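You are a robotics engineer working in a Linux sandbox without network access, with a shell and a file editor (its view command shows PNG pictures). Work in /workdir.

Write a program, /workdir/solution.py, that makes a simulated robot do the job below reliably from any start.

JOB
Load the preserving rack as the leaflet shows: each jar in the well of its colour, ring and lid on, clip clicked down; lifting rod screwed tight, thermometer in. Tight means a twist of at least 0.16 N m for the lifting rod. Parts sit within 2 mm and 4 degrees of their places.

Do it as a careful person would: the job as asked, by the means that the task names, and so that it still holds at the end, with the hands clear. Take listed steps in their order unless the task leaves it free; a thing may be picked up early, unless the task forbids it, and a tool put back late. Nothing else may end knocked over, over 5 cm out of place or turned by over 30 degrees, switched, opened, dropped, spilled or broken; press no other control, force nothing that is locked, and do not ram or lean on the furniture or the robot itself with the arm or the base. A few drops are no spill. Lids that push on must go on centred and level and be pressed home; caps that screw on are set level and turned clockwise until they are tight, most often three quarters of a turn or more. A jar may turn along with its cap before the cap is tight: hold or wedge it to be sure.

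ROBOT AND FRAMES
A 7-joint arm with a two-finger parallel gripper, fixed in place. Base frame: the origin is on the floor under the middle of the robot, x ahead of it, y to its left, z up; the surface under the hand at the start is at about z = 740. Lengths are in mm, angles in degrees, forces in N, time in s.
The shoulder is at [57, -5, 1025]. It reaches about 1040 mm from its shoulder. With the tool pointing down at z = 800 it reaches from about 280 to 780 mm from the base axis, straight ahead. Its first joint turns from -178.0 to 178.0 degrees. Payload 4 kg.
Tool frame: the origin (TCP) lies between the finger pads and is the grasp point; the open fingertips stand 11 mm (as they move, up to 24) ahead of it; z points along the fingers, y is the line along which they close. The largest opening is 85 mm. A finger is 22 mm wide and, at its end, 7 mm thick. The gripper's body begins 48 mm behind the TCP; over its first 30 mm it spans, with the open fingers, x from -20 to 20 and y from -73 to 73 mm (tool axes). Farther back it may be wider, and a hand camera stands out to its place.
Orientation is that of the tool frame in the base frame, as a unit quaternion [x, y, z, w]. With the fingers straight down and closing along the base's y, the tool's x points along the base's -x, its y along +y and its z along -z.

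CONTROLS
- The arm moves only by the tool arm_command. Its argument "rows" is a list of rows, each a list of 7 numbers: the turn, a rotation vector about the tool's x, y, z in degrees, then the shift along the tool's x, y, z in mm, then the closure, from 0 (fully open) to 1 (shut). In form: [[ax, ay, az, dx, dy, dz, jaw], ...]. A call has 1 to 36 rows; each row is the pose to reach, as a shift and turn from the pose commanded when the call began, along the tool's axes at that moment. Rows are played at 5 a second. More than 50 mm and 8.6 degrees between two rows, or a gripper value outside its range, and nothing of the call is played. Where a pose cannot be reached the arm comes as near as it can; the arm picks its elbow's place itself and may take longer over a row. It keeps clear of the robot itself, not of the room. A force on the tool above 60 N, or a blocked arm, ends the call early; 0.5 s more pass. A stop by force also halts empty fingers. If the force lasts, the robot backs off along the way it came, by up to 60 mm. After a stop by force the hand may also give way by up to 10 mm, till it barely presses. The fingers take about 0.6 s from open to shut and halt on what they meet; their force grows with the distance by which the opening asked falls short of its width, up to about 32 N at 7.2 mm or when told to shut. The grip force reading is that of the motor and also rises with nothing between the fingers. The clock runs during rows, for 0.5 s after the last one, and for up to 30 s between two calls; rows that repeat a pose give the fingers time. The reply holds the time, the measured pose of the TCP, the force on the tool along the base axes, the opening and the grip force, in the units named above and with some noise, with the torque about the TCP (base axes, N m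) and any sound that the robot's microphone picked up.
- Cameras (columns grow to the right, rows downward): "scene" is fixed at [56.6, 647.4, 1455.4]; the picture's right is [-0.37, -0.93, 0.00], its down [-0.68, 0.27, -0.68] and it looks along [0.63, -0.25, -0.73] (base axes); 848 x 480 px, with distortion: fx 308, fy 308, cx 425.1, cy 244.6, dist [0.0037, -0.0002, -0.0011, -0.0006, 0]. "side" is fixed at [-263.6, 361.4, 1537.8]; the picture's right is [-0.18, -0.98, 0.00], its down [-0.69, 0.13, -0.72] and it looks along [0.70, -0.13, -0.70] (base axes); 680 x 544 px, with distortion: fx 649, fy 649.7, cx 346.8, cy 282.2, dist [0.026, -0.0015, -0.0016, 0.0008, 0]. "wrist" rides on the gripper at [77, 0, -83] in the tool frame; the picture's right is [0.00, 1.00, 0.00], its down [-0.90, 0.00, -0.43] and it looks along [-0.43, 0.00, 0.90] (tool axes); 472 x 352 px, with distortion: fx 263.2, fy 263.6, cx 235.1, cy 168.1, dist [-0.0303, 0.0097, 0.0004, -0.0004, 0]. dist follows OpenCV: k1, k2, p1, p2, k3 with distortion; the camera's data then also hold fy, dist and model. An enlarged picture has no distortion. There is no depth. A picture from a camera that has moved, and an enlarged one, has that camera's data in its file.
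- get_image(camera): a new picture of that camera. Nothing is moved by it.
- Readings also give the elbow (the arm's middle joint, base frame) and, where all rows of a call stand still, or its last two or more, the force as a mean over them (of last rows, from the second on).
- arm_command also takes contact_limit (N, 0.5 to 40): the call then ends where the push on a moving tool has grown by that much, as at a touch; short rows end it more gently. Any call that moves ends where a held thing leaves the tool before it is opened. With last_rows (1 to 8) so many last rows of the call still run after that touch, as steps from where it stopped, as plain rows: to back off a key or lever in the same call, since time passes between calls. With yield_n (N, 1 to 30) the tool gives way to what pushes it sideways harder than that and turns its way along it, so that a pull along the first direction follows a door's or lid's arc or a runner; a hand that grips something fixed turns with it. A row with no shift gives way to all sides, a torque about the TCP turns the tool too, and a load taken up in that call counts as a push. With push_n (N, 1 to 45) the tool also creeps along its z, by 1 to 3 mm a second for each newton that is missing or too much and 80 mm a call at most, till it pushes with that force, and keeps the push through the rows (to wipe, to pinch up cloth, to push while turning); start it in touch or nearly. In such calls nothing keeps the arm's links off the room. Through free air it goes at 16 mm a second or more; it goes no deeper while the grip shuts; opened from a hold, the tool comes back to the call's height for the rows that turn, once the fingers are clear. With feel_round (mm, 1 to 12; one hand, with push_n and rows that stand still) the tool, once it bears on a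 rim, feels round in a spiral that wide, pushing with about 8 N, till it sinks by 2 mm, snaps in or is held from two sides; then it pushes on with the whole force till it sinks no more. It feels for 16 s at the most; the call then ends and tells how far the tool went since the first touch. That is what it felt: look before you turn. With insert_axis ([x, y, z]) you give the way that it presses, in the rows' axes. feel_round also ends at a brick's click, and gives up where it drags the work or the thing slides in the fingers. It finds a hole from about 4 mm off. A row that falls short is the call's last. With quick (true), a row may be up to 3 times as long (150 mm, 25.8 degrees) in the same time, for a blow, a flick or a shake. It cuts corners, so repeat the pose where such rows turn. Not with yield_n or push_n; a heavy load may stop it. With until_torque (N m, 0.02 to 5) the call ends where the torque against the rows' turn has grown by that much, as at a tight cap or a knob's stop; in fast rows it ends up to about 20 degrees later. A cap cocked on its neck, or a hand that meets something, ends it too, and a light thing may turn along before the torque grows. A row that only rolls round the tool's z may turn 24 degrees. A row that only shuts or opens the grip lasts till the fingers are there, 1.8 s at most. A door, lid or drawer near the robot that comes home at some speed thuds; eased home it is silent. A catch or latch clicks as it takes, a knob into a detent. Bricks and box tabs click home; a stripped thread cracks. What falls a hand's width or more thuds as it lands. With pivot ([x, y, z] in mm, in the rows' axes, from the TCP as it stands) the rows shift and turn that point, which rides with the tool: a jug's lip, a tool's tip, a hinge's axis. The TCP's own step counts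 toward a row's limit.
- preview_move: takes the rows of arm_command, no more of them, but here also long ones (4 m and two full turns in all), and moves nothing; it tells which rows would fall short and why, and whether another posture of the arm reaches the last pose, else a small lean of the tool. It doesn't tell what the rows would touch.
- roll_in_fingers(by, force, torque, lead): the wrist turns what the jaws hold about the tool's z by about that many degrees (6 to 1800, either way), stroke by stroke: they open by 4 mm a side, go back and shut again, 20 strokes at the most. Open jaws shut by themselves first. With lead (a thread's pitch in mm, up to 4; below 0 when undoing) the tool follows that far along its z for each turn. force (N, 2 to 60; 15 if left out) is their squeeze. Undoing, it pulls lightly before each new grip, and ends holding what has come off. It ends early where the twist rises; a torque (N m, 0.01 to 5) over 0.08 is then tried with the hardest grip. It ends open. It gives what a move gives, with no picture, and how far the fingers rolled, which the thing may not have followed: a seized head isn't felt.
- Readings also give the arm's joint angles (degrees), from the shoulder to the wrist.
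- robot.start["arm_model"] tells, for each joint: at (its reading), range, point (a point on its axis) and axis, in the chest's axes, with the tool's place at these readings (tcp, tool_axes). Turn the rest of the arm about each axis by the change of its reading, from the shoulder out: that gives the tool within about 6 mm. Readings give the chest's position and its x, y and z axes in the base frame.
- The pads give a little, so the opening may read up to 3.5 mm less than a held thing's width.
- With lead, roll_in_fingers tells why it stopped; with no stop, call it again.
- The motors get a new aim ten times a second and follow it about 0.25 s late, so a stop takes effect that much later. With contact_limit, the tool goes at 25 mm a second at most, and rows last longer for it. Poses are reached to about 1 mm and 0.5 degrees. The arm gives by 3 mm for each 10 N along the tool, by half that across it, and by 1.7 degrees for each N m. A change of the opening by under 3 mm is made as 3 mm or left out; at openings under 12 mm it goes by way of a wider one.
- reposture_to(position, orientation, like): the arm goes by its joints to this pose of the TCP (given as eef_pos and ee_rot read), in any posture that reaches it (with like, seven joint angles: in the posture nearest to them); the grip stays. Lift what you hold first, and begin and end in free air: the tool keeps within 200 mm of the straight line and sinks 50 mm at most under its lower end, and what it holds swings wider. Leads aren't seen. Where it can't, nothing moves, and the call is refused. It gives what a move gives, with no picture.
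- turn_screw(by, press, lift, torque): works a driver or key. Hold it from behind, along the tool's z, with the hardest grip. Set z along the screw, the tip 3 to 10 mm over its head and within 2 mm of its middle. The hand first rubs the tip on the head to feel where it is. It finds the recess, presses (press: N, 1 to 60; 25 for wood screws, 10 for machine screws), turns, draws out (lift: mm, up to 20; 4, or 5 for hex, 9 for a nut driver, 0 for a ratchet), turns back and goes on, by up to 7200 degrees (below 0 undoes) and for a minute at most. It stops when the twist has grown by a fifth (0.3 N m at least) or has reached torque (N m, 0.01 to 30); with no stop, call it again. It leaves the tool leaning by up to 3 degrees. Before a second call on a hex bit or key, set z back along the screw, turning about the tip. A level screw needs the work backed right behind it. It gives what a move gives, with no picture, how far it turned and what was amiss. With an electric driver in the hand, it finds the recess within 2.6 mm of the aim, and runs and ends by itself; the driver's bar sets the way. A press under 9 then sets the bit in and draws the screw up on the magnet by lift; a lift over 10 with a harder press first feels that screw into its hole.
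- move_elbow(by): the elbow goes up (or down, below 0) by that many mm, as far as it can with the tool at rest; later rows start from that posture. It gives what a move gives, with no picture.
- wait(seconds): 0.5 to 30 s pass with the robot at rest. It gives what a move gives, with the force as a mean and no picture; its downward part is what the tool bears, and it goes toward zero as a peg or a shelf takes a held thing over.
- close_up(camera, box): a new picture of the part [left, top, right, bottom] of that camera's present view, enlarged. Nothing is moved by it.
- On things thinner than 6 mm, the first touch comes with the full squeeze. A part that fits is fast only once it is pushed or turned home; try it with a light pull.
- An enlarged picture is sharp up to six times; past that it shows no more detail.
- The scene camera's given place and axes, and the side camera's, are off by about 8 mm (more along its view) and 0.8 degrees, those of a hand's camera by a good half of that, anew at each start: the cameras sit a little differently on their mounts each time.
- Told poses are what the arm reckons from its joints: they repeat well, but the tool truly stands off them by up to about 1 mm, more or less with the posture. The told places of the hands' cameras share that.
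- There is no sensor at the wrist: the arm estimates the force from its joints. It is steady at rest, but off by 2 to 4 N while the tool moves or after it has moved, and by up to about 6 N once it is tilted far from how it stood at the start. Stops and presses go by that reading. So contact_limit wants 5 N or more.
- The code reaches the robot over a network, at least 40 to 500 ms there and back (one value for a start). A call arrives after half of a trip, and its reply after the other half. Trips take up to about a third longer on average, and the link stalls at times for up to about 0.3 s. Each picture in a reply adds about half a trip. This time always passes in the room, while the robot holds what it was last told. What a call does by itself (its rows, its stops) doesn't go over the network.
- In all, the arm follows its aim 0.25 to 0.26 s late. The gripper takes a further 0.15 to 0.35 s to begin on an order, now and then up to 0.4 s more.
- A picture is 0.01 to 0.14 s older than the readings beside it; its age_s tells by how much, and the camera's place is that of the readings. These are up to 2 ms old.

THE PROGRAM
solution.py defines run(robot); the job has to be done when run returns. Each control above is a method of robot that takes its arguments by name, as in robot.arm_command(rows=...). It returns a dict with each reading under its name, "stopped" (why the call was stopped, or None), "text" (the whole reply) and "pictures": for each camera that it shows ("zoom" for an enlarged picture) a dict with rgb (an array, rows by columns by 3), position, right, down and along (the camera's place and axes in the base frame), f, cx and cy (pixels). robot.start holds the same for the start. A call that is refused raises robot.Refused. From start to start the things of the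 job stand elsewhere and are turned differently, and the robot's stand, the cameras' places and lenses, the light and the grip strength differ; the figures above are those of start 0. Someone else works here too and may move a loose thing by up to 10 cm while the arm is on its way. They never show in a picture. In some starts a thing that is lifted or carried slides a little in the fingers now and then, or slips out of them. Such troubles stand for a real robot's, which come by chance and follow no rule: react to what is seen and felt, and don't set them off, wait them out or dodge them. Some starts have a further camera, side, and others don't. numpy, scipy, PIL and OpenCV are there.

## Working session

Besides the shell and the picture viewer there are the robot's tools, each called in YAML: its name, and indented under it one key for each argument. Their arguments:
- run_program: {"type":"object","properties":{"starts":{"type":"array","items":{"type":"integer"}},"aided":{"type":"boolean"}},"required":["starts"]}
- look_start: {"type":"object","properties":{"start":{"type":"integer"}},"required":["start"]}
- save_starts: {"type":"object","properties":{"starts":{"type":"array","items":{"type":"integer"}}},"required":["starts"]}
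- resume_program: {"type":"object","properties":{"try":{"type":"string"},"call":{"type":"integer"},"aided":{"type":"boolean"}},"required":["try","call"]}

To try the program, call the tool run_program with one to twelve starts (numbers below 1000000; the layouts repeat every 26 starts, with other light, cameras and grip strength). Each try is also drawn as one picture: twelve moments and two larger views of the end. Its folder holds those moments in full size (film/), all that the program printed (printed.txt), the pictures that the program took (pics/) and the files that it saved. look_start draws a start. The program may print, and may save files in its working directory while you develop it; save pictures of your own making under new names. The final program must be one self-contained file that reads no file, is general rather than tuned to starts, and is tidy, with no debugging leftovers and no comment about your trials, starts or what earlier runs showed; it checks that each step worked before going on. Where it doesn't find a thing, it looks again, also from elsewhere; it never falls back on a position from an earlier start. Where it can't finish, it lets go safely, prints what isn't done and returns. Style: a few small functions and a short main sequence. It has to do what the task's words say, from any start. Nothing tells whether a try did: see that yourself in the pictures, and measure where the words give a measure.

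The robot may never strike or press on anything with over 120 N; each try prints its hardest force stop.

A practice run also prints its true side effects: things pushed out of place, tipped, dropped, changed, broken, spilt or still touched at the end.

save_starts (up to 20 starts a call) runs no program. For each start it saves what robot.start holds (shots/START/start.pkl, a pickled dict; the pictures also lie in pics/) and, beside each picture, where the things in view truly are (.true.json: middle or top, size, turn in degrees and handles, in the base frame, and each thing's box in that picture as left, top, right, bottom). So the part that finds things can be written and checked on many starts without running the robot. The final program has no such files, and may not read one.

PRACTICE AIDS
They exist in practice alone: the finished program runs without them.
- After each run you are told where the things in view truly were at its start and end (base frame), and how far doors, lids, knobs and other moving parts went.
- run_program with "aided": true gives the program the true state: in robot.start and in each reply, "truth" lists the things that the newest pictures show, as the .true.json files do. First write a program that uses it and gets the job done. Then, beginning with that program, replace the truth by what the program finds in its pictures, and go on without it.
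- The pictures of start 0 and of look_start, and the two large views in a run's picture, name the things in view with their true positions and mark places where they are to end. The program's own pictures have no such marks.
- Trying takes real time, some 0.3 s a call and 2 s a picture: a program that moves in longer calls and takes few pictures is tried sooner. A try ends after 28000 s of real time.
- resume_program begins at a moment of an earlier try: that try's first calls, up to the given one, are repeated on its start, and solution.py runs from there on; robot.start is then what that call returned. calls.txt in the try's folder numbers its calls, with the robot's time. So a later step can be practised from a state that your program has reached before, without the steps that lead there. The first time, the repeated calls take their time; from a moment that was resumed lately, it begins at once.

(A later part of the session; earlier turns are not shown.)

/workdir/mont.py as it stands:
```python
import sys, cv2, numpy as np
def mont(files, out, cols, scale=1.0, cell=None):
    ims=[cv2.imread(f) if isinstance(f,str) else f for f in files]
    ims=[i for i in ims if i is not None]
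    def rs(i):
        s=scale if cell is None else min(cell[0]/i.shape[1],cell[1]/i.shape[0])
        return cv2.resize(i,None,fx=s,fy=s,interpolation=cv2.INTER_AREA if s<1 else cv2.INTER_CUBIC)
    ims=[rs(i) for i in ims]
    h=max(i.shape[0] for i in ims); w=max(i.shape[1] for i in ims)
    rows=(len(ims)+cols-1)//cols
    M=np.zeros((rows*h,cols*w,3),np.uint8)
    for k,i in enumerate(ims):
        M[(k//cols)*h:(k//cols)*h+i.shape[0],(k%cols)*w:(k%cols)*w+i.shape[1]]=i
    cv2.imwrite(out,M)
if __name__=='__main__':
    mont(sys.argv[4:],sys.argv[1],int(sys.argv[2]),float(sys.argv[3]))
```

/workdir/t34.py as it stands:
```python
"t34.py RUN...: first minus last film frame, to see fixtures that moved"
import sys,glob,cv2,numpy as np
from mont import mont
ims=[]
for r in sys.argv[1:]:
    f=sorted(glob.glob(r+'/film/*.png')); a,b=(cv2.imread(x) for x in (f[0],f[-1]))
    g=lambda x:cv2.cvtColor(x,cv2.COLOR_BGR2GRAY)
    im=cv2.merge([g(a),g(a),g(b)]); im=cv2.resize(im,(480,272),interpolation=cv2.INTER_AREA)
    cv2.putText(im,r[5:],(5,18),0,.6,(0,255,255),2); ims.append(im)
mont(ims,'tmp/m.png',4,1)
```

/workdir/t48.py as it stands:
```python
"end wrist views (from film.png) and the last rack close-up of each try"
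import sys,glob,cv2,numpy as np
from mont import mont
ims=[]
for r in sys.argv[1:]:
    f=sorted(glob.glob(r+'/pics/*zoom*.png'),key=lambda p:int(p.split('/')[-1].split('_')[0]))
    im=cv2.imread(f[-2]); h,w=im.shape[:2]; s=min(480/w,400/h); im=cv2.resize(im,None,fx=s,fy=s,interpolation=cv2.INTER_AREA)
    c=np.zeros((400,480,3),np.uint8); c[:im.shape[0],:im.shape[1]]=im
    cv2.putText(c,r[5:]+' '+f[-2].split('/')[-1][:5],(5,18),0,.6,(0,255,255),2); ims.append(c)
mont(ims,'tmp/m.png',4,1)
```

View /workdir/tmp/m.png

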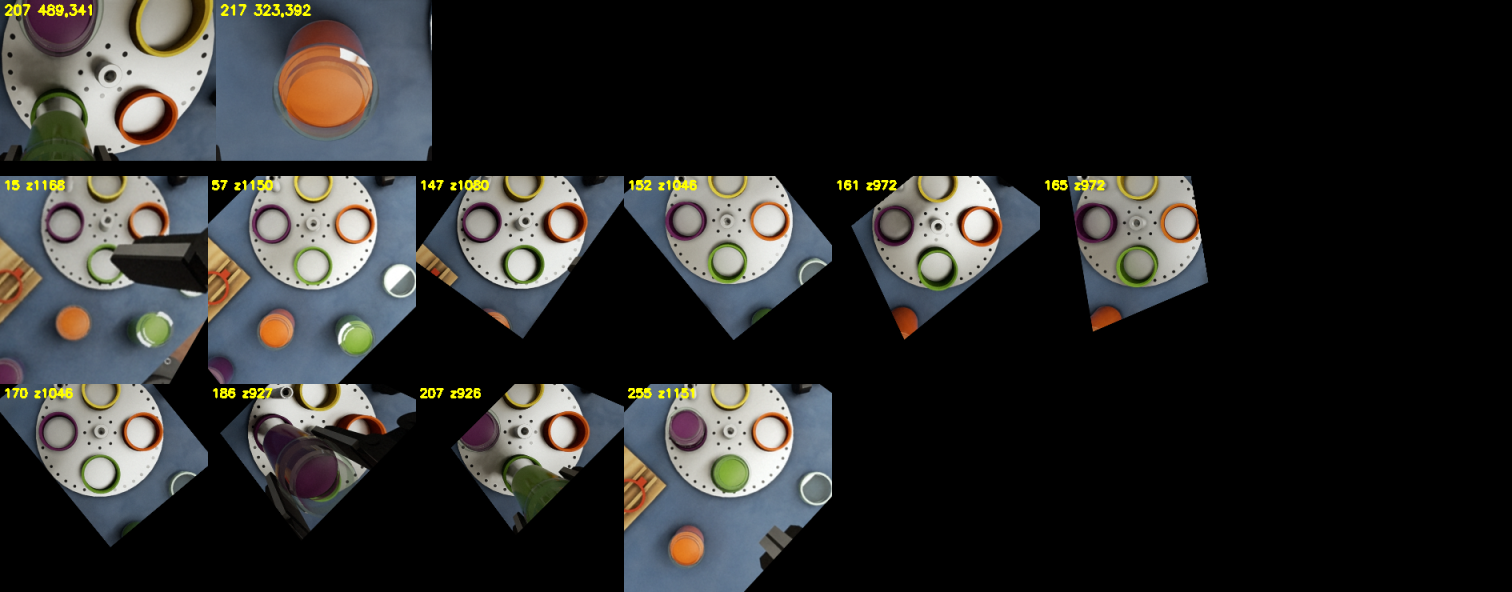

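run_program:
  starts: [125,127,128,129,130,131,132,133,135,137,138,139]

```text
start 125: the program ran to its end; ended at 1420 s after 800 calls; force stops 0; side effects: none; picture: runs/050_start125/film.png
truly, at the start (base frame, mm): preserving rack middle [535.0, 114.0, 766.0], turned -83.0 degrees; green baby food jar middle [337.0, 91.0, 772.0], turned -77.0 degrees; rubber sealing ring middle [554.0, 394.0, 756.0], turned 4.0 degrees; glass jar lid middle [570.0, -179.0, 746.0], turned 174.0 degrees; orange baby food jar middle [434.0, 441.0, 772.0], turned 174.0 degrees; rubber sealing ring middle [561.0, 300.0, 756.0], turned 4.0 degrees; glass jar lid middle [457.0, -168.0, 746.0], turned 5.0 degrees; yellow baby food jar middle [519.0, 517.0, 772.0], turned 87.0 degrees; rubber sealing ring middle [640.0, 400.0, 756.0], turned 4.0 degrees; glass jar lid middle [545.0, -284.0, 746.0], turned -16.0 degrees; purple baby food jar middle [424.0, 331.0, 772.0], turned 130.0 degrees; rubber sealing ring middle [647.0, 306.0, 756.0], turned 4.0 degrees; glass jar lid middle [376.0, -300.0, 746.0], turned -179.0 degrees; preserving thermometer middle [451.0, -69.0, 752.0], turned -104.0 degrees; spring clip middle [328.0, -17.0, 748.0], turned 3.0 degrees; spring clip middle [578.0, -70.0, 748.0], turned 65.0 degrees
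truly, at the end (base frame, mm): preserving rack middle [535.0, 114.0, 766.0], turned -83.0 degrees; green baby food jar middle [482.0, 154.0, 779.0], turned -71.0 degrees; rubber sealing ring middle [580.0, 166.0, 804.0], turned 97.0 degrees; glass jar lid middle [575.0, 166.0, 811.0], turned -134.0 degrees; orange baby food jar middle [494.0, 61.0, 779.0], turned 105.0 degrees; rubber sealing ring middle [488.0, 60.0, 804.0], turned -83.0 degrees; glass jar lid middle [494.0, 61.0, 811.0], turned 57.0 degrees; yellow baby food jar middle [588.0, 72.0, 779.0], turned 79.0 degrees; rubber sealing ring middle [593.0, 73.0, 804.0], turned 97.0 degrees; glass jar lid middle [588.0, 72.0, 811.0], turned 37.0 degrees; purple baby food jar middle [575.0, 165.0, 779.0], turned 91.0 degrees; rubber sealing ring middle [476.0, 153.0, 804.0], turned -83.0 degrees; glass jar lid middle [481.0, 153.0, 811.0], turned -97.0 degrees; preserving thermometer middle [623.0, 124.0, 804.0], turned -146.0 degrees; spring clip middle [482.0, 154.0, 810.0], turned 97.0 degrees; spring clip middle [494.0, 61.0, 810.0], turned -83.0 degrees
Trouble: no room for the hand at the ring

start 127: the program ran to its end; ended at 1198 s after 754 calls; force stops 0; side effects: none; picture: runs/050_start127/film.png
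truly, at the start (base frame, mm): preserving rack middle [486.0, 282.0, 766.0], turned -46.0 degrees; green baby food jar middle [137.0, 411.0, 772.0], turned 140.0 degrees; rubber sealing ring middle [323.0, 532.0, 756.0], turned 32.0 degrees; glass jar lid middle [655.0, -88.0, 746.0], turned -4.0 degrees; orange baby food jar middle [219.0, 313.0, 772.0], turned 84.0 degrees; rubber sealing ring middle [374.0, 452.0, 756.0], turned 32.0 degrees; glass jar lid middle [571.0, -52.0, 746.0], turned 132.0 degrees; yellow baby food jar middle [377.0, 152.0, 772.0], turned -159.0 degrees; rubber sealing ring middle [396.0, 578.0, 756.0], turned 32.0 degrees; glass jar lid middle [583.0, 146.0, 746.0], turned 30.0 degrees; purple baby food jar middle [233.0, 464.0, 772.0], turned -129.0 degrees; rubber sealing ring middle [446.0, 498.0, 756.0], turned 32.0 degrees; glass jar lid middle [728.0, 23.0, 746.0], turned -55.0 degrees; preserving thermometer middle [881.0, 61.0, 752.0], turned -69.0 degrees; spring clip middle [688.0, 126.0, 748.0], turned -142.0 degrees; spring clip middle [499.0, 44.0, 748.0], turned -25.0 degrees
truly, at the end (base frame, mm): preserving rack middle [486.0, 282.0, 766.0], turned -46.0 degrees; green baby food jar middle [419.0, 283.0, 779.0], turned 108.0 degrees; rubber sealing ring middle [492.0, 353.0, 804.0], turned 134.0 degrees; glass jar lid middle [487.0, 348.0, 811.0], turned 55.0 degrees; orange baby food jar middle [484.0, 215.0, 779.0], turned 38.0 degrees; rubber sealing ring middle [480.0, 212.0, 804.0], turned -47.0 degrees; glass jar lid middle [483.0, 215.0, 811.0], turned -169.0 degrees; yellow baby food jar middle [553.0, 281.0, 779.0], turned -100.0 degrees; rubber sealing ring middle [557.0, 284.0, 804.0], turned 134.0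 degrees; glass jar lid middle [419.0, 283.0, 811.0], turned 59.0 degrees; purple baby food jar middle [488.0, 349.0, 779.0], turned -160.0 degrees; rubber sealing ring middle [415.0, 279.0, 804.0], turned -46.0 degrees; glass jar lid middle [552.0, 281.0, 811.0], turned -26.0 degrees; preserving thermometer middle [551.0, 342.0, 803.0], turned 43.0 degrees; spring clip middle [484.0, 215.0, 810.0], turned -47.0 degrees; spring clip middle [419.0, 283.0, 810.0], turned 134.0 degrees

start 128: the program ran to its end; ended at 1498 s after 775 calls; force stops 0; side effects: none; picture: runs/050_start128/film.png
truly, at the start (base frame, mm): preserving rack middle [513.0, 325.0, 766.0], turned 55.0 degrees; green baby food jar middle [132.0, 541.0, 772.0], turned 55.0 degrees; rubber sealing ring middle [265.0, 558.0, 756.0], turned 45.0 degrees; glass jar lid middle [474.0, 105.0, 746.0], turned 169.0 degrees; orange baby food jar middle [214.0, 302.0, 772.0], turned 83.0 degrees; rubber sealing ring middle [333.0, 491.0, 756.0], turned 45.0 degrees; glass jar lid middle [528.0, 43.0, 746.0], turned -132.0 degrees; yellow baby food jar middle [295.0, 410.0, 772.0], turned -157.0 degrees; rubber sealing ring middle [326.0, 619.0, 756.0], turned 45.0 degrees; glass jar lid middle [298.0, 257.0, 746.0], turned -120.0 degrees; purple baby food jar middle [165.0, 424.0, 772.0], turned 118.0 degrees; rubber sealing ring middle [393.0, 551.0, 756.0], turned 45.0 degrees; glass jar lid middle [656.0, 3.0, 746.0], turned 49.0 degrees; preserving thermometer middle [605.0, -66.0, 752.0], turned -142.0 degrees; spring clip middle [580.0, 130.0, 748.0], turned 57.0 degrees; spring clip middle [891.0, 156.0, 748.0], turned 47.0 degrees
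truly, at the end (base frame, mm): preserving rack middle [513.0, 325.0, 766.0], turned 55.0 degrees; green baby food jar middle [523.0, 259.0, 779.0], turned 4.0 degrees; rubber sealing ring middle [442.0, 316.0, 804.0], turned -125.0 degrees; glass jar lid middle [524.0, 258.0, 811.0], turned 179.0 degrees; orange baby food jar middle [579.0, 335.0, 779.0], turned 47.0 degrees; rubber sealing ring middle [527.0, 255.0, 804.0], turned 54.0 degrees; glass jar lid middle [446.0, 313.0, 811.0], turned -107.0 degrees; yellow baby food jar middle [502.0, 390.0, 779.0], turned 168.0 degrees; rubber sealing ring middle [497.0, 394.0, 804.0], turned -125.0 degrees; glass jar lid middle [578.0, 336.0, 811.0], turned -140.0 degrees; purple baby food jar middle [447.0, 313.0, 779.0], turned 84.0 degrees; rubber sealing ring middle [584.0, 332.0, 804.0], turned 55.0 degrees; glass jar lid middle [502.0, 390.0, 811.0], turned 88.0 degrees; preserving thermometer middle [442.0, 375.0, 803.0], turned 39.0 degrees; spring clip middle [579.0, 335.0, 810.0], turned 55.0 degrees; spring clip middle [502.0, 390.0, 810.0], turned 55.0 degrees

start 129: the program ran to its end; ended at 1814 s after 1218 calls; force stops 0; side effects: none; picture: runs/050_start129/film.png
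truly, at the start (base frame, mm): preserving rack middle [503.0, -153.0, 766.0], turned -91.0 degrees; green baby food jar middle [382.0, 109.0, 772.0], turned 26.0 degrees; rubber sealing ring middle [567.0, 139.0, 756.0], turned -15.0 degrees; glass jar lid middle [338.0, -151.0, 746.0], turned -66.0 degrees; orange baby food jar middle [334.0, 5.0, 772.0], turned 107.0 degrees; rubber sealing ring middle [543.0, 47.0, 756.0], turned -15.0 degrees; glass jar lid middle [431.0, -541.0, 746.0], turned -24.0 degrees; yellow baby food jar middle [390.0, 215.0, 772.0], turned -129.0 degrees; rubber sealing ring middle [650.0, 116.0, 756.0], turned -15.0 degrees; glass jar lid middle [327.0, -337.0, 746.0], turned -42.0 degrees; purple baby food jar middle [433.0, 16.0, 772.0], turned 162.0 degrees; rubber sealing ring middle [626.0, 25.0, 756.0], turned -15.0 degrees; glass jar lid middle [498.0, -417.0, 746.0], turned 42.0 degrees; preserving thermometer middle [439.0, -313.0, 752.0], turned 101.0 degrees; spring clip middle [512.0, -514.0, 748.0], turned 102.0 degrees; spring clip middle [406.0, -444.0, 748.0], turned 69.0 degrees
truly, at the end (base frame, mm): preserving rack middle [503.0, -153.0, 766.0], turned -91.0 degrees; green baby food jar middle [456.0, -104.0, 779.0], turned 10.0 degrees; rubber sealing ring middle [555.0, -107.0, 804.0], turned 88.0 degrees; glass jar lid middle [453.0, -199.0, 811.0], turned -38.0 degrees; orange baby food jar middle [454.0, -199.0, 779.0], turned 76.0 degrees; rubber sealing ring middle [448.0, -198.0, 804.0], turned -91.0 degrees; glass jar lid middle [548.0, -200.0, 811.0], turned 20.0 degrees; yellow baby food jar middle [549.0, -200.0, 779.0], turned -130.0 degrees; rubber sealing ring middle [554.0, -200.0, 804.0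], turned 89.0 degrees; glass jar lid middle [456.0, -104.0, 811.0], turned 17.0 degrees; purple baby food jar middle [550.0, -107.0, 779.0], turned 168.0 degrees; rubber sealing ring middle [451.0, -104.0, 804.0], turned -91.0 degrees; glass jar lid middle [549.0, -107.0, 811.0], turned 86.0 degrees; preserving thermometer middle [590.0, -154.0, 803.0], turned -170.0 degrees; spring clip middle [549.0, -200.0, 810.0], turned 89.0 degrees; spring clip middle [456.0, -104.0, 810.0], turned 89.0 degrees
Trouble: the purple jar is not where it should be
Trouble: the green jar does not go in
Trouble: the lifting rod did not come up

start 130: the program ran to its end; ended at 1453 s after 776 calls; force stops 0; side effects: none; picture: runs/050_start130/film.png
truly, at the start (base frame, mm): preserving rack middle [580.0, 321.0, 766.0], turned -135.0 degrees; green baby food jar middle [394.0, 202.0, 772.0], turned -27.0 degrees; rubber sealing ring middle [360.0, 507.0, 756.0], turned 45.0 degrees; glass jar lid middle [801.0, -76.0, 746.0], turned -119.0 degrees; orange baby food jar middle [347.0, 367.0, 772.0], turned -107.0 degrees; rubber sealing ring middle [427.0, 440.0, 756.0], turned 45.0 degrees; glass jar lid middle [491.0, 163.0, 746.0], turned 41.0 degrees; yellow baby food jar middle [224.0, 386.0, 772.0], turned -76.0 degrees; rubber sealing ring middle [421.0, 568.0, 756.0], turned 45.0 degrees; glass jar lid middle [600.0, 61.0, 746.0], turned 22.0 degrees; purple baby food jar middle [235.0, 531.0, 772.0], turned 174.0 degrees; rubber sealing ring middle [488.0, 501.0, 756.0], turned 45.0 degrees; glass jar lid middle [691.0, -48.0, 746.0], turned -134.0 degrees; preserving thermometer middle [995.0, 109.0, 752.0], turned 42.0 degrees; spring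 clip middle [864.0, 33.0, 748.0], turned -69.0 degrees; spring clip middle [675.0, 171.0, 748.0], turned 86.0 degrees
truly, at the end (base frame, mm): preserving rack middle [580.0, 321.0, 766.0], turned -135.0 degrees; green baby food jar middle [581.0, 387.0, 779.0], turned -43.0 degrees; rubber sealing ring middle [651.0, 317.0, 804.0], turned 45.0 degrees; glass jar lid middle [647.0, 321.0, 811.0], turned -89.0 degrees; orange baby food jar middle [513.0, 321.0, 779.0], turned -123.0 degrees; rubber sealing ring middle [509.0, 325.0, 804.0], turned -135.0 degrees; glass jar lid middle [513.0, 321.0, 811.0], turned 55.0 degrees; yellow baby food jar middle [580.0, 254.0, 779.0], turned -124.0 degrees; rubber sealing ring middle [585.0, 251.0, 804.0], turned 45.0 degrees; glass jar lid middle [580.0, 255.0, 811.0], turned 36.0 degrees; purple baby food jar middle [647.0, 321.0, 779.0], turned 129.0 degrees; rubber sealing ring middle [577.0, 391.0, 804.0], turned -135.0 degrees; glass jar lid middle [581.0, 388.0, 811.0], turned -105.0 degrees; preserving thermometer middle [643.0, 258.0, 803.0], turned 18.0 degrees; spring clip middle [513.0, 321.0, 810.0], turned 45.0 degrees; spring clip middle [581.0, 387.0, 810.0], turned -135.0 degrees

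start 131: the program ran to its end; ended at 1461 s after 1015 calls; force stops 0; side effects: none; picture: runs/050_start131/film.png
truly, at the start (base frame, mm): preserving rack middle [580.0, 70.0, 766.0], turned 178.0 degrees; green baby food jar middle [467.0, 353.0, 772.0], turned 9.0 degrees; rubber sealing ring middle [568.0, 353.0, 756.0], turned 12.0 degrees; glass jar lid middle [419.0, -178.0, 746.0], turned -49.0 degrees; orange baby food jar middle [427.0, 222.0, 772.0], turned 8.0 degrees; rubber sealing ring middle [588.0, 260.0, 756.0], turned 12.0 degrees; glass jar lid middle [513.0, -268.0, 746.0], turned -103.0 degrees; yellow baby food jar middle [346.0, 356.0, 772.0], turned -59.0 degrees; rubber sealing ring middle [652.0, 371.0, 756.0], turned 12.0 degrees; glass jar lid middle [479.0, -84.0, 746.0], turned -90.0 degrees; purple baby food jar middle [393.0, -88.0, 772.0], turned 156.0 degrees; rubber sealing ring middle [672.0, 279.0, 756.0], turned 12.0 degrees; glass jar lid middle [643.0, -411.0, 746.0], turned -28.0 degrees; preserving thermometer middle [641.0, -118.0, 752.0], turned -140.0 degrees; spring clip middle [386.0, 108.0, 748.0], turned -62.0 degrees; spring clip middle [719.0, -116.0, 748.0], turned 92.0 degrees
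truly, at the end (base frame, mm): preserving rack middle [580.0, 70.0, 766.0], turned 178.0 degrees; green baby food jar middle [629.0, 115.0, 779.0], turned -7.0 degrees; rubber sealing ring middle [531.0, 19.0, 804.0], turned 0.0 degrees; glass jar lid middle [534.0, 117.0, 811.0], turned -5.0 degrees; orange baby food jar middle [534.0, 117.0, 779.0], turned -9.0 degrees; rubber sealing ring middle [630.0, 120.0, 804.0], turned 180.0 degrees; glass jar lid middle [626.0, 20.0, 811.0], turned -60.0 degrees; yellow baby food jar middle [531.0, 24.0, 779.0], turned -135.0 degrees; rubber sealing ring middle [626.0, 16.0, 804.0], turned -2.0 degrees; glass jar lid middle [629.0, 114.0, 811.0], turned -61.0 degrees; purple baby food jar middle [626.0, 21.0, 779.0], turned 169.0 degrees; rubber sealing ring middle [534.0, 123.0, 804.0], turned 178.0 degrees; glass jar lid middle [531.0, 23.0, 811.0], turned 16.0 degrees; preserving thermometer middle [578.0, -19.0, 803.0], turned -156.0 degrees; spring clip middle [626.0, 21.0, 810.0], turned -2.0 degrees; spring clip middle [531.0, 24.0, 810.0], turned 178.0 degrees
Trouble: the fingers missed the orange jar
Trouble: the clip slipped out

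start 132: the program ran to its end; ended at 1565 s after 1140 calls; force stops 0; side effects: none; picture: runs/050_start132/film.png
truly, at the start (base frame, mm): preserving rack middle [481.0, 263.0, 766.0], turned -46.0 degrees; green baby food jar middle [301.0, 217.0, 772.0], turned 169.0 degrees; rubber sealing ring middle [327.0, 526.0, 756.0], turned 27.0 degrees; glass jar lid middle [710.0, 104.0, 746.0], turned -72.0 degrees; orange baby food jar middle [176.0, 388.0, 772.0], turned -86.0 degrees; rubber sealing ring middle [369.0, 441.0, 756.0], turned 27.0 degrees; glass jar lid middle [621.0, 48.0, 746.0], turned 45.0 degrees; yellow baby food jar middle [215.0, 592.0, 772.0], turned 10.0 degrees; rubber sealing ring middle [404.0, 565.0, 756.0], turned 27.0 degrees; glass jar lid middle [568.0, 109.0, 746.0], turned -146.0 degrees; purple baby food jar middle [253.0, 318.0, 772.0], turned -134.0 degrees; rubber sealing ring middle [446.0, 480.0, 756.0], turned 27.0 degrees; glass jar lid middle [400.0, 113.0, 746.0], turned -110.0 degrees; preserving thermometer middle [781.0, 25.0, 752.0], turned 155.0 degrees; spring clip middle [880.0, 287.0, 748.0], turned -52.0 degrees; spring clip middle [676.0, -24.0, 748.0], turned -105.0 degrees
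truly, at the end (base frame, mm): preserving rack middle [481.0, 263.0, 766.0], turned -46.0 degrees; green baby food jar middle [413.0, 264.0, 779.0], turned 168.0 degrees; rubber sealing ring middle [485.0, 332.0, 804.0], turned 134.0 degrees; glass jar lid middle [546.0, 263.0, 811.0], turned -59.0 degrees; orange baby food jar middle [478.0, 197.0, 779.0], turned -147.0 degrees; rubber sealing ring middle [409.0, 260.0, 804.0], turned -46.0 degrees; glass jar lid middle [481.0, 330.0, 811.0], turned 88.0 degrees; yellow baby food jar middle [546.0, 262.0, 779.0], turned 9.0 degrees; rubber sealing ring middle [550.0, 265.0, 804.0], turned 135.0 degrees; glass jar lid middle [413.0, 263.0, 811.0], turned -117.0 degrees; purple baby food jar middle [481.0, 329.0, 779.0], turned -150.0 degrees; rubber sealing ring middle [474.0, 193.0, 804.0], turned -47.0 degrees; glass jar lid middle [478.0, 197.0, 811.0], turned -96.0 degrees; preserving thermometer middle [545.0, 324.0, 803.0], turned -125.0 degrees; spring clip middle [478.0, 197.0, 810.0], turned -46.0 degrees; spring clip middle [413.0, 264.0, 810.0], turned 134.0 degrees
Trouble: the clip did not arrive
Trouble: the lifting rod did not come up
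Trouble: the thermometer does not go in

start 133: the program ran to its end; ended at 1345 s after 707 calls; force stops 0; side effects: none; picture: runs/050_start133/film.png
truly, at the start (base frame, mm): preserving rack middle [601.0, 247.0, 766.0], turned -45.0 degrees; green baby food jar middle [278.0, 500.0, 772.0], turned -107.0 degrees; rubber sealing ring middle [451.0, 475.0, 756.0], turned 44.0 degrees; glass jar lid middle [435.0, 164.0, 746.0], turned -132.0 degrees; orange baby food jar middle [333.0, 271.0, 772.0], turned -33.0 degrees; rubber sealing ring middle [517.0, 406.0, 756.0], turned 44.0 degrees; glass jar lid middle [743.0, -121.0, 746.0], turned 74.0 degrees; yellow baby food jar middle [238.0, 407.0, 772.0], turned -94.0 degrees; rubber sealing ring middle [513.0, 534.0, 756.0], turned 44.0 degrees; glass jar lid middle [579.0, -27.0, 746.0], turned -29.0 degrees; purple baby food jar middle [432.0, 378.0, 772.0], turned -136.0 degrees; rubber sealing ring middle [579.0, 466.0, 756.0], turned 44.0 degrees; glass jar lid middle [828.0, -50.0, 746.0], turned 97.0 degrees; preserving thermometer middle [765.0, 60.0, 752.0], turned -107.0 degrees; spring clip middle [785.0, 206.0, 748.0], turned 125.0 degrees; spring clip middle [501.0, 97.0, 748.0], turned 2.0 degrees
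truly, at the end (base frame, mm): preserving rack middle [601.0, 248.0, 766.0], turned -45.0 degrees; green baby food jar middle [534.0, 248.0, 779.0], turned -137.0 degrees; rubber sealing ring middle [605.0, 318.0, 804.0], turned 135.0 degrees; glass jar lid middle [600.0, 181.0, 811.0], turned -131.0 degrees; orange baby food jar middle [601.0, 181.0, 779.0], turned -63.0 degrees; rubber sealing ring middle [531.0, 245.0, 804.0], turned -46.0 degrees; glass jar lid middle [601.0, 315.0, 811.0], turned 119.0 degrees; yellow baby food jar middle [668.0, 248.0, 779.0], turned -79.0 degrees; rubber sealing ring middle [672.0, 252.0, 804.0], turned 135.0 degrees; glass jar lid middle [534.0, 249.0, 811.0], turned 1.0 degrees; purple baby food jar middle [601.0, 314.0, 779.0], turned -151.0 degrees; rubber sealing ring middle [597.0, 176.0, 804.0], turned -45.0 degrees; glass jar lid middle [668.0, 249.0, 811.0], turned 128.0 degrees; preserving thermometer middle [664.0, 309.0, 803.0], turned 45.0 degrees; spring clip middle [668.0, 248.0, 810.0], turned 135.0 degrees; spring clip middle [534.0, 248.0, 810.0], turned -45.0 degrees

start 135: the program ran to its end; ended at 1319 s after 892 calls; force stops 0; side effects: none; picture: runs/050_start135/film.png
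truly, at the start (base frame, mm): preserving rack middle [495.0, 283.0, 766.0], turned -45.0 degrees; green baby food jar middle [212.0, 411.0, 772.0], turned -54.0 degrees; rubber sealing ring middle [311.0, 509.0, 756.0], turned 53.0 degrees; glass jar lid middle [529.0, -2.0, 746.0], turned -165.0 degrees; orange baby food jar middle [287.0, 356.0, 772.0], turned -48.0 degrees; rubber sealing ring middle [387.0, 453.0, 756.0], turned 53.0 degrees; glass jar lid middle [648.0, -111.0, 746.0], turned -66.0 degrees; yellow baby food jar middle [336.0, 224.0, 772.0], turned 39.0 degrees; rubber sealing ring middle [362.0, 578.0, 756.0], turned 53.0 degrees; glass jar lid middle [570.0, 92.0, 746.0], turned 136.0 degrees; purple baby food jar middle [171.0, 489.0, 772.0], turned 44.0 degrees; rubber sealing ring middle [439.0, 522.0, 756.0], turned 53.0 degrees; glass jar lid middle [781.0, 49.0, 746.0], turned -47.0 degrees; preserving thermometer middle [922.0, 98.0, 752.0], turned 2.0 degrees; spring clip middle [461.0, 79.0, 748.0], turned -88.0 degrees; spring clip middle [842.0, 283.0, 748.0], turned -53.0 degrees
truly, at the end (base frame, mm): preserving rack middle [495.0, 283.0, 766.0], turned -45.0 degrees; green baby food jar middle [427.0, 283.0, 779.0], turned -84.0 degrees; rubber sealing ring middle [498.0, 354.0, 804.0], turned 135.0 degrees; glass jar lid middle [493.0, 216.0, 811.0], turned -118.0 degrees; orange baby food jar middle [494.0, 216.0, 779.0], turned -93.0 degrees; rubber sealing ring middle [423.0, 278.0, 804.0], turned -45.0 degrees; glass jar lid middle [494.0, 349.0, 811.0], turned -20.0 degrees; yellow baby food jar middle [561.0, 284.0, 779.0], turned 84.0 degrees; rubber sealing ring middle [565.0, 288.0, 804.0], turned 135.0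 degrees; glass jar lid middle [427.0, 282.0, 811.0], turned 166.0 degrees; purple baby food jar middle [495.0, 350.0, 779.0], turned 13.0 degrees; rubber sealing ring middle [490.0, 213.0, 804.0], turned -45.0 degrees; glass jar lid middle [561.0, 283.0, 811.0], turned -17.0 degrees; preserving thermometer middle [557.0, 346.0, 803.0], turned -169.0 degrees; spring clip middle [427.0, 283.0, 810.0], turned 135.0 degrees; spring clip middle [494.0, 216.0, 810.0], turned -45.0 degrees
Trouble: the fingers missed the lid

start 137: the program ran to its end; ended at 1676 s after 913 calls; force stops 0; side effects: none; picture: runs/050_start137/film.png
truly, at the start (base frame, mm): preserving rack middle [514.0, 8.0, 766.0], turned -178.0 degrees; green baby food jar middle [418.0, 274.0, 772.0], turned 71.0 degrees; rubber sealing ring middle [559.0, 302.0, 756.0], turned 1.0 degrees; glass jar lid middle [333.0, -165.0, 746.0], turned -144.0 degrees; orange baby food jar middle [345.0, 54.0, 772.0], turned -13.0 degrees; rubber sealing ring middle [561.0, 207.0, 756.0], turned 1.0 degrees; glass jar lid middle [353.0, -47.0, 746.0], turned 167.0 degrees; yellow baby food jar middle [368.0, 393.0, 772.0], turned 49.0 degrees; rubber sealing ring middle [644.0, 304.0, 756.0], turned 1.0 degrees; glass jar lid middle [489.0, -390.0, 746.0], turned 6.0 degrees; purple baby food jar middle [358.0, 181.0, 772.0], turned 168.0 degrees; rubber sealing ring middle [647.0, 209.0, 756.0], turned 1.0 degrees; glass jar lid middle [362.0, -287.0, 746.0], turned 71.0 degrees; preserving thermometer middle [634.0, -406.0, 752.0], turned -83.0 degrees; spring clip middle [550.0, -139.0, 748.0], turned -178.0 degrees; spring clip middle [558.0, -272.0, 748.0], turned 118.0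 degrees
truly, at the end (base frame, mm): preserving rack middle [514.0, 8.0, 766.0], turned -178.0 degrees; green baby food jar middle [559.0, 57.0, 779.0], turned 58.0 degrees; rubber sealing ring middle [561.0, -42.0, 804.0], turned 3.0 degrees; glass jar lid middle [559.0, 58.0, 811.0], turned -98.0 degrees; orange baby food jar middle [466.0, 55.0, 779.0], turned -11.0 degrees; rubber sealing ring middle [559.0, 63.0, 804.0], turned -178.0 degrees; glass jar lid middle [466.0, 56.0, 811.0], turned -177.0 degrees; yellow baby food jar middle [468.0, -39.0, 779.0], turned -22.0 degrees; rubber sealing ring middle [469.0, -44.0, 804.0], turned 2.0 degrees; glass jar lid middle [468.0, -39.0, 811.0], turned 38.0 degrees; purple baby food jar middle [562.0, -37.0, 779.0], turned 140.0 degrees; rubber sealing ring middle [465.0, 60.0, 804.0], turned -178.0 degrees; glass jar lid middle [562.0, -37.0, 811.0], turned 103.0 degrees; preserving thermometer middle [517.0, -79.0, 803.0], turned -164.0 degrees; spring clip middle [562.0, -37.0, 810.0], turned -178.0 degrees; spring clip middle [468.0, -39.0, 810.0], turned -179.0 degrees
Trouble: the lifting rod did not come up

start 138: the program ran to its end; ended at 1194 s after 742 calls; force stops 0; side effects: none; picture: runs/050_start138/film.png
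truly, at the start (base frame, mm): preserving rack middle [525.0, 320.0, 766.0], turned -46.0 degrees; green baby food jar middle [206.0, 499.0, 772.0], turned 53.0 degrees; rubber sealing ring middle [348.0, 542.0, 756.0], turned 47.0 degrees; glass jar lid middle [674.0, 236.0, 746.0], turned 59.0 degrees; orange baby food jar middle [268.0, 440.0, 772.0], turned -75.0 degrees; rubber sealing ring middle [417.0, 478.0, 756.0], turned 47.0 degrees; glass jar lid middle [536.0, 110.0, 746.0], turned -122.0 degrees; yellow baby food jar middle [356.0, 385.0, 772.0], turned 174.0 degrees; rubber sealing ring middle [406.0, 605.0, 756.0], turned 47.0 degrees; glass jar lid middle [782.0, 70.0, 746.0], turned -119.0 degrees; purple baby food jar middle [325.0, 282.0, 772.0], turned 24.0 degrees; rubber sealing ring middle [476.0, 541.0, 756.0], turned 47.0 degrees; glass jar lid middle [421.0, 198.0, 746.0], turned -74.0 degrees; preserving thermometer middle [893.0, 114.0, 752.0], turned 74.0 degrees; spring clip middle [717.0, 340.0, 748.0], turned -16.0 degrees; spring clip middle [653.0, 62.0, 748.0], turned 170.0 degrees
truly, at the end (base frame, mm): preserving rack middle [525.0, 319.0, 766.0], turned -46.0 degrees; green baby food jar middle [458.0, 322.0, 779.0], turned 7.0 degrees; rubber sealing ring middle [596.0, 323.0, 804.0], turned 133.0 degrees; glass jar lid middle [526.0, 386.0, 811.0], turned 72.0 degrees; orange baby food jar middle [523.0, 253.0, 779.0], turned -122.0 degrees; rubber sealing ring middle [455.0, 319.0, 804.0], turned -46.0 degrees; glass jar lid middle [457.0, 322.0, 811.0], turned -93.0 degrees; yellow baby food jar middle [592.0, 319.0, 779.0], turned -158.0 degrees; rubber sealing ring middle [531.0, 391.0, 804.0], turned 133.0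 degrees; glass jar lid middle [591.0, 319.0, 811.0], turned -91.0 degrees; purple baby food jar middle [527.0, 387.0, 779.0], turned 22.0 degrees; rubber sealing ring middle [519.0, 250.0, 804.0], turned -47.0 degrees; glass jar lid middle [523.0, 254.0, 811.0], turned -76.0 degrees; preserving thermometer middle [590.0, 380.0, 803.0], turned 32.0 degrees; spring clip middle [523.0, 253.0, 810.0], turned -47.0 degrees; spring clip middle [592.0, 319.0, 810.0], turned 134.0 degrees

start 139: the program ran to its end; ended at 1304 s after 885 calls; force stops 0; side effects: none; picture: runs/050_start139/film.png
truly, at the start (base frame, mm): preserving rack middle [493.0, -128.0, 766.0], turned -91.0 degrees; green baby food jar middle [380.0, 299.0, 772.0], turned -175.0 degrees; rubber sealing ring middle [535.0, 170.0, 756.0], turned 5.0 degrees; glass jar lid middle [431.0, -298.0, 746.0], turned -168.0 degrees; orange baby food jar middle [439.0, 92.0, 772.0], turned -25.0 degrees; rubber sealing ring middle [543.0, 76.0, 756.0], turned 5.0 degrees; glass jar lid middle [326.0, -222.0, 746.0], turned 126.0 degrees; yellow baby food jar middle [358.0, 137.0, 772.0], turned -1.0 degrees; rubber sealing ring middle [621.0, 177.0, 756.0], turned 5.0 degrees; glass jar lid middle [391.0, -491.0, 746.0], turned -140.0 degrees; purple baby food jar middle [441.0, 211.0, 772.0], turned 90.0 degrees; rubber sealing ring middle [629.0, 83.0, 756.0], turned 5.0 degrees; glass jar lid middle [795.0, -320.0, 746.0], turned 11.0 degrees; preserving thermometer middle [646.0, -215.0, 752.0], turned 146.0 degrees; spring clip middle [328.0, -28.0, 748.0], turned 78.0 degrees; spring clip middle [489.0, -484.0, 748.0], turned -51.0 degrees
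truly, at the end (base frame, mm): preserving rack middle [493.0, -128.0, 766.0], turned -91.0 degrees; green baby food jar middle [446.0, -80.0, 779.0], turned 138.0 degrees; rubber sealing ring middle [545.0, -82.0, 804.0], turned 89.0 degrees; glass jar lid middle [446.0, -80.0, 811.0], turned -124.0 degrees; orange baby food jar middle [444.0, -173.0, 779.0], turned -71.0 degrees; rubber sealing ring middle [438.0, -173.0, 804.0], turned -92.0 degrees; glass jar lid middle [444.0, -174.0, 811.0], turned 169.0 degrees; yellow baby food jar middle [539.0, -175.0, 779.0], turned -3.0 degrees; rubber sealing ring middle [544.0, -176.0, 804.0], turned 89.0 degrees; glass jar lid middle [540.0, -81.0, 811.0], turned -82.0 degrees; purple baby food jar middle [540.0, -81.0, 779.0], turned 40.0 degrees; rubber sealing ring middle [440.0, -80.0, 804.0], turned -91.0 degrees; glass jar lid middle [538.0, -175.0, 811.0], turned 40.0 degrees; preserving thermometer middle [580.0, -129.0, 803.0], turned -169.0 degrees; spring clip middle [540.0, -81.0, 810.0], turned 88.0 degrees; spring clip middle [444.0, -173.0, 810.0], turned -91.0 degrees
Trouble: the purple jar is not where it should be
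```

```bash
cd /workdir; python t34.py runs/050_start* && cp tmp/m.png tmp/m2.png && python t48.py runs/050_start* && python - <<'EOF'
import cv2
for a,b,s in (('m','m3',.8),('m2','m2',.8)):
    im=cv2.imread(f'/workdir/tmp/{a}.png'); cv2.imwrite(f'/workdir/tmp/{b}.png',cv2.resize(im,None,fx=s,fy=s,interpolation=cv2.INTER_AREA))
EOF
python t49.py runs/050_start{129,131,132,135,137,139}; for d in runs/050_start*; do echo $d rolls $(grep -c roll_in $d/calls.txt) $(cmp $d/solution.py solution.py && echo same); done
```

```text
runs/050_start129 192 [425.  15. 748.] eye [510.  16. 947.] sweep 201 315
runs/050_start129 351 [ 488. -152.  748.] eye [ 532. -126.  927.] sweep 402 516
runs/050_start129 1043 [ 770. -515.  748.] eye [ 693. -548.  947.] sweep 1057 1169
runs/050_start131 216 [422. 216. 748.] eye [496. 260. 946.] sweep 230 334
runs/050_start131 670 [ 400. -309.  748.] eye [ 415. -245.  948.] sweep 690 790
runs/050_start132 635 [615.   8. 748.] eye [692.  12. 948.] sweep 651 751
runs/050_start132 846 [646. 213. 748.] eye [574. 136. 952.] sweep 860 965
runs/050_start132 1049 [393. 490. 748.] eye [625. 240. 948.] sweep 1070 1166
runs/050_start135 300 [527.  -2. 748.] eye [606.  -3. 917.] sweep 314 416
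runs/050_start137 771 [ 507. -416.  748.] eye [ 407. -503.  946.] sweep 785 898
runs/050_start139 195 [426. 209. 748.] eye [507. 249. 946.] sweep 204 317
runs/050_start125 rolls 3 same
runs/050_start127 rolls 3 same
runs/050_start128 rolls 3 same
runs/050_start129 rolls 3 same
runs/050_start130 rolls 3 same
runs/050_start131 rolls 3 same
runs/050_start132 rolls 3 same
runs/050_start133 rolls 3 same
runs/050_start135 rolls 3 same
runs/050_start137 rolls 3 same
runs/050_start138 rolls 3 same
runs/050_start139 rolls 3 same
```

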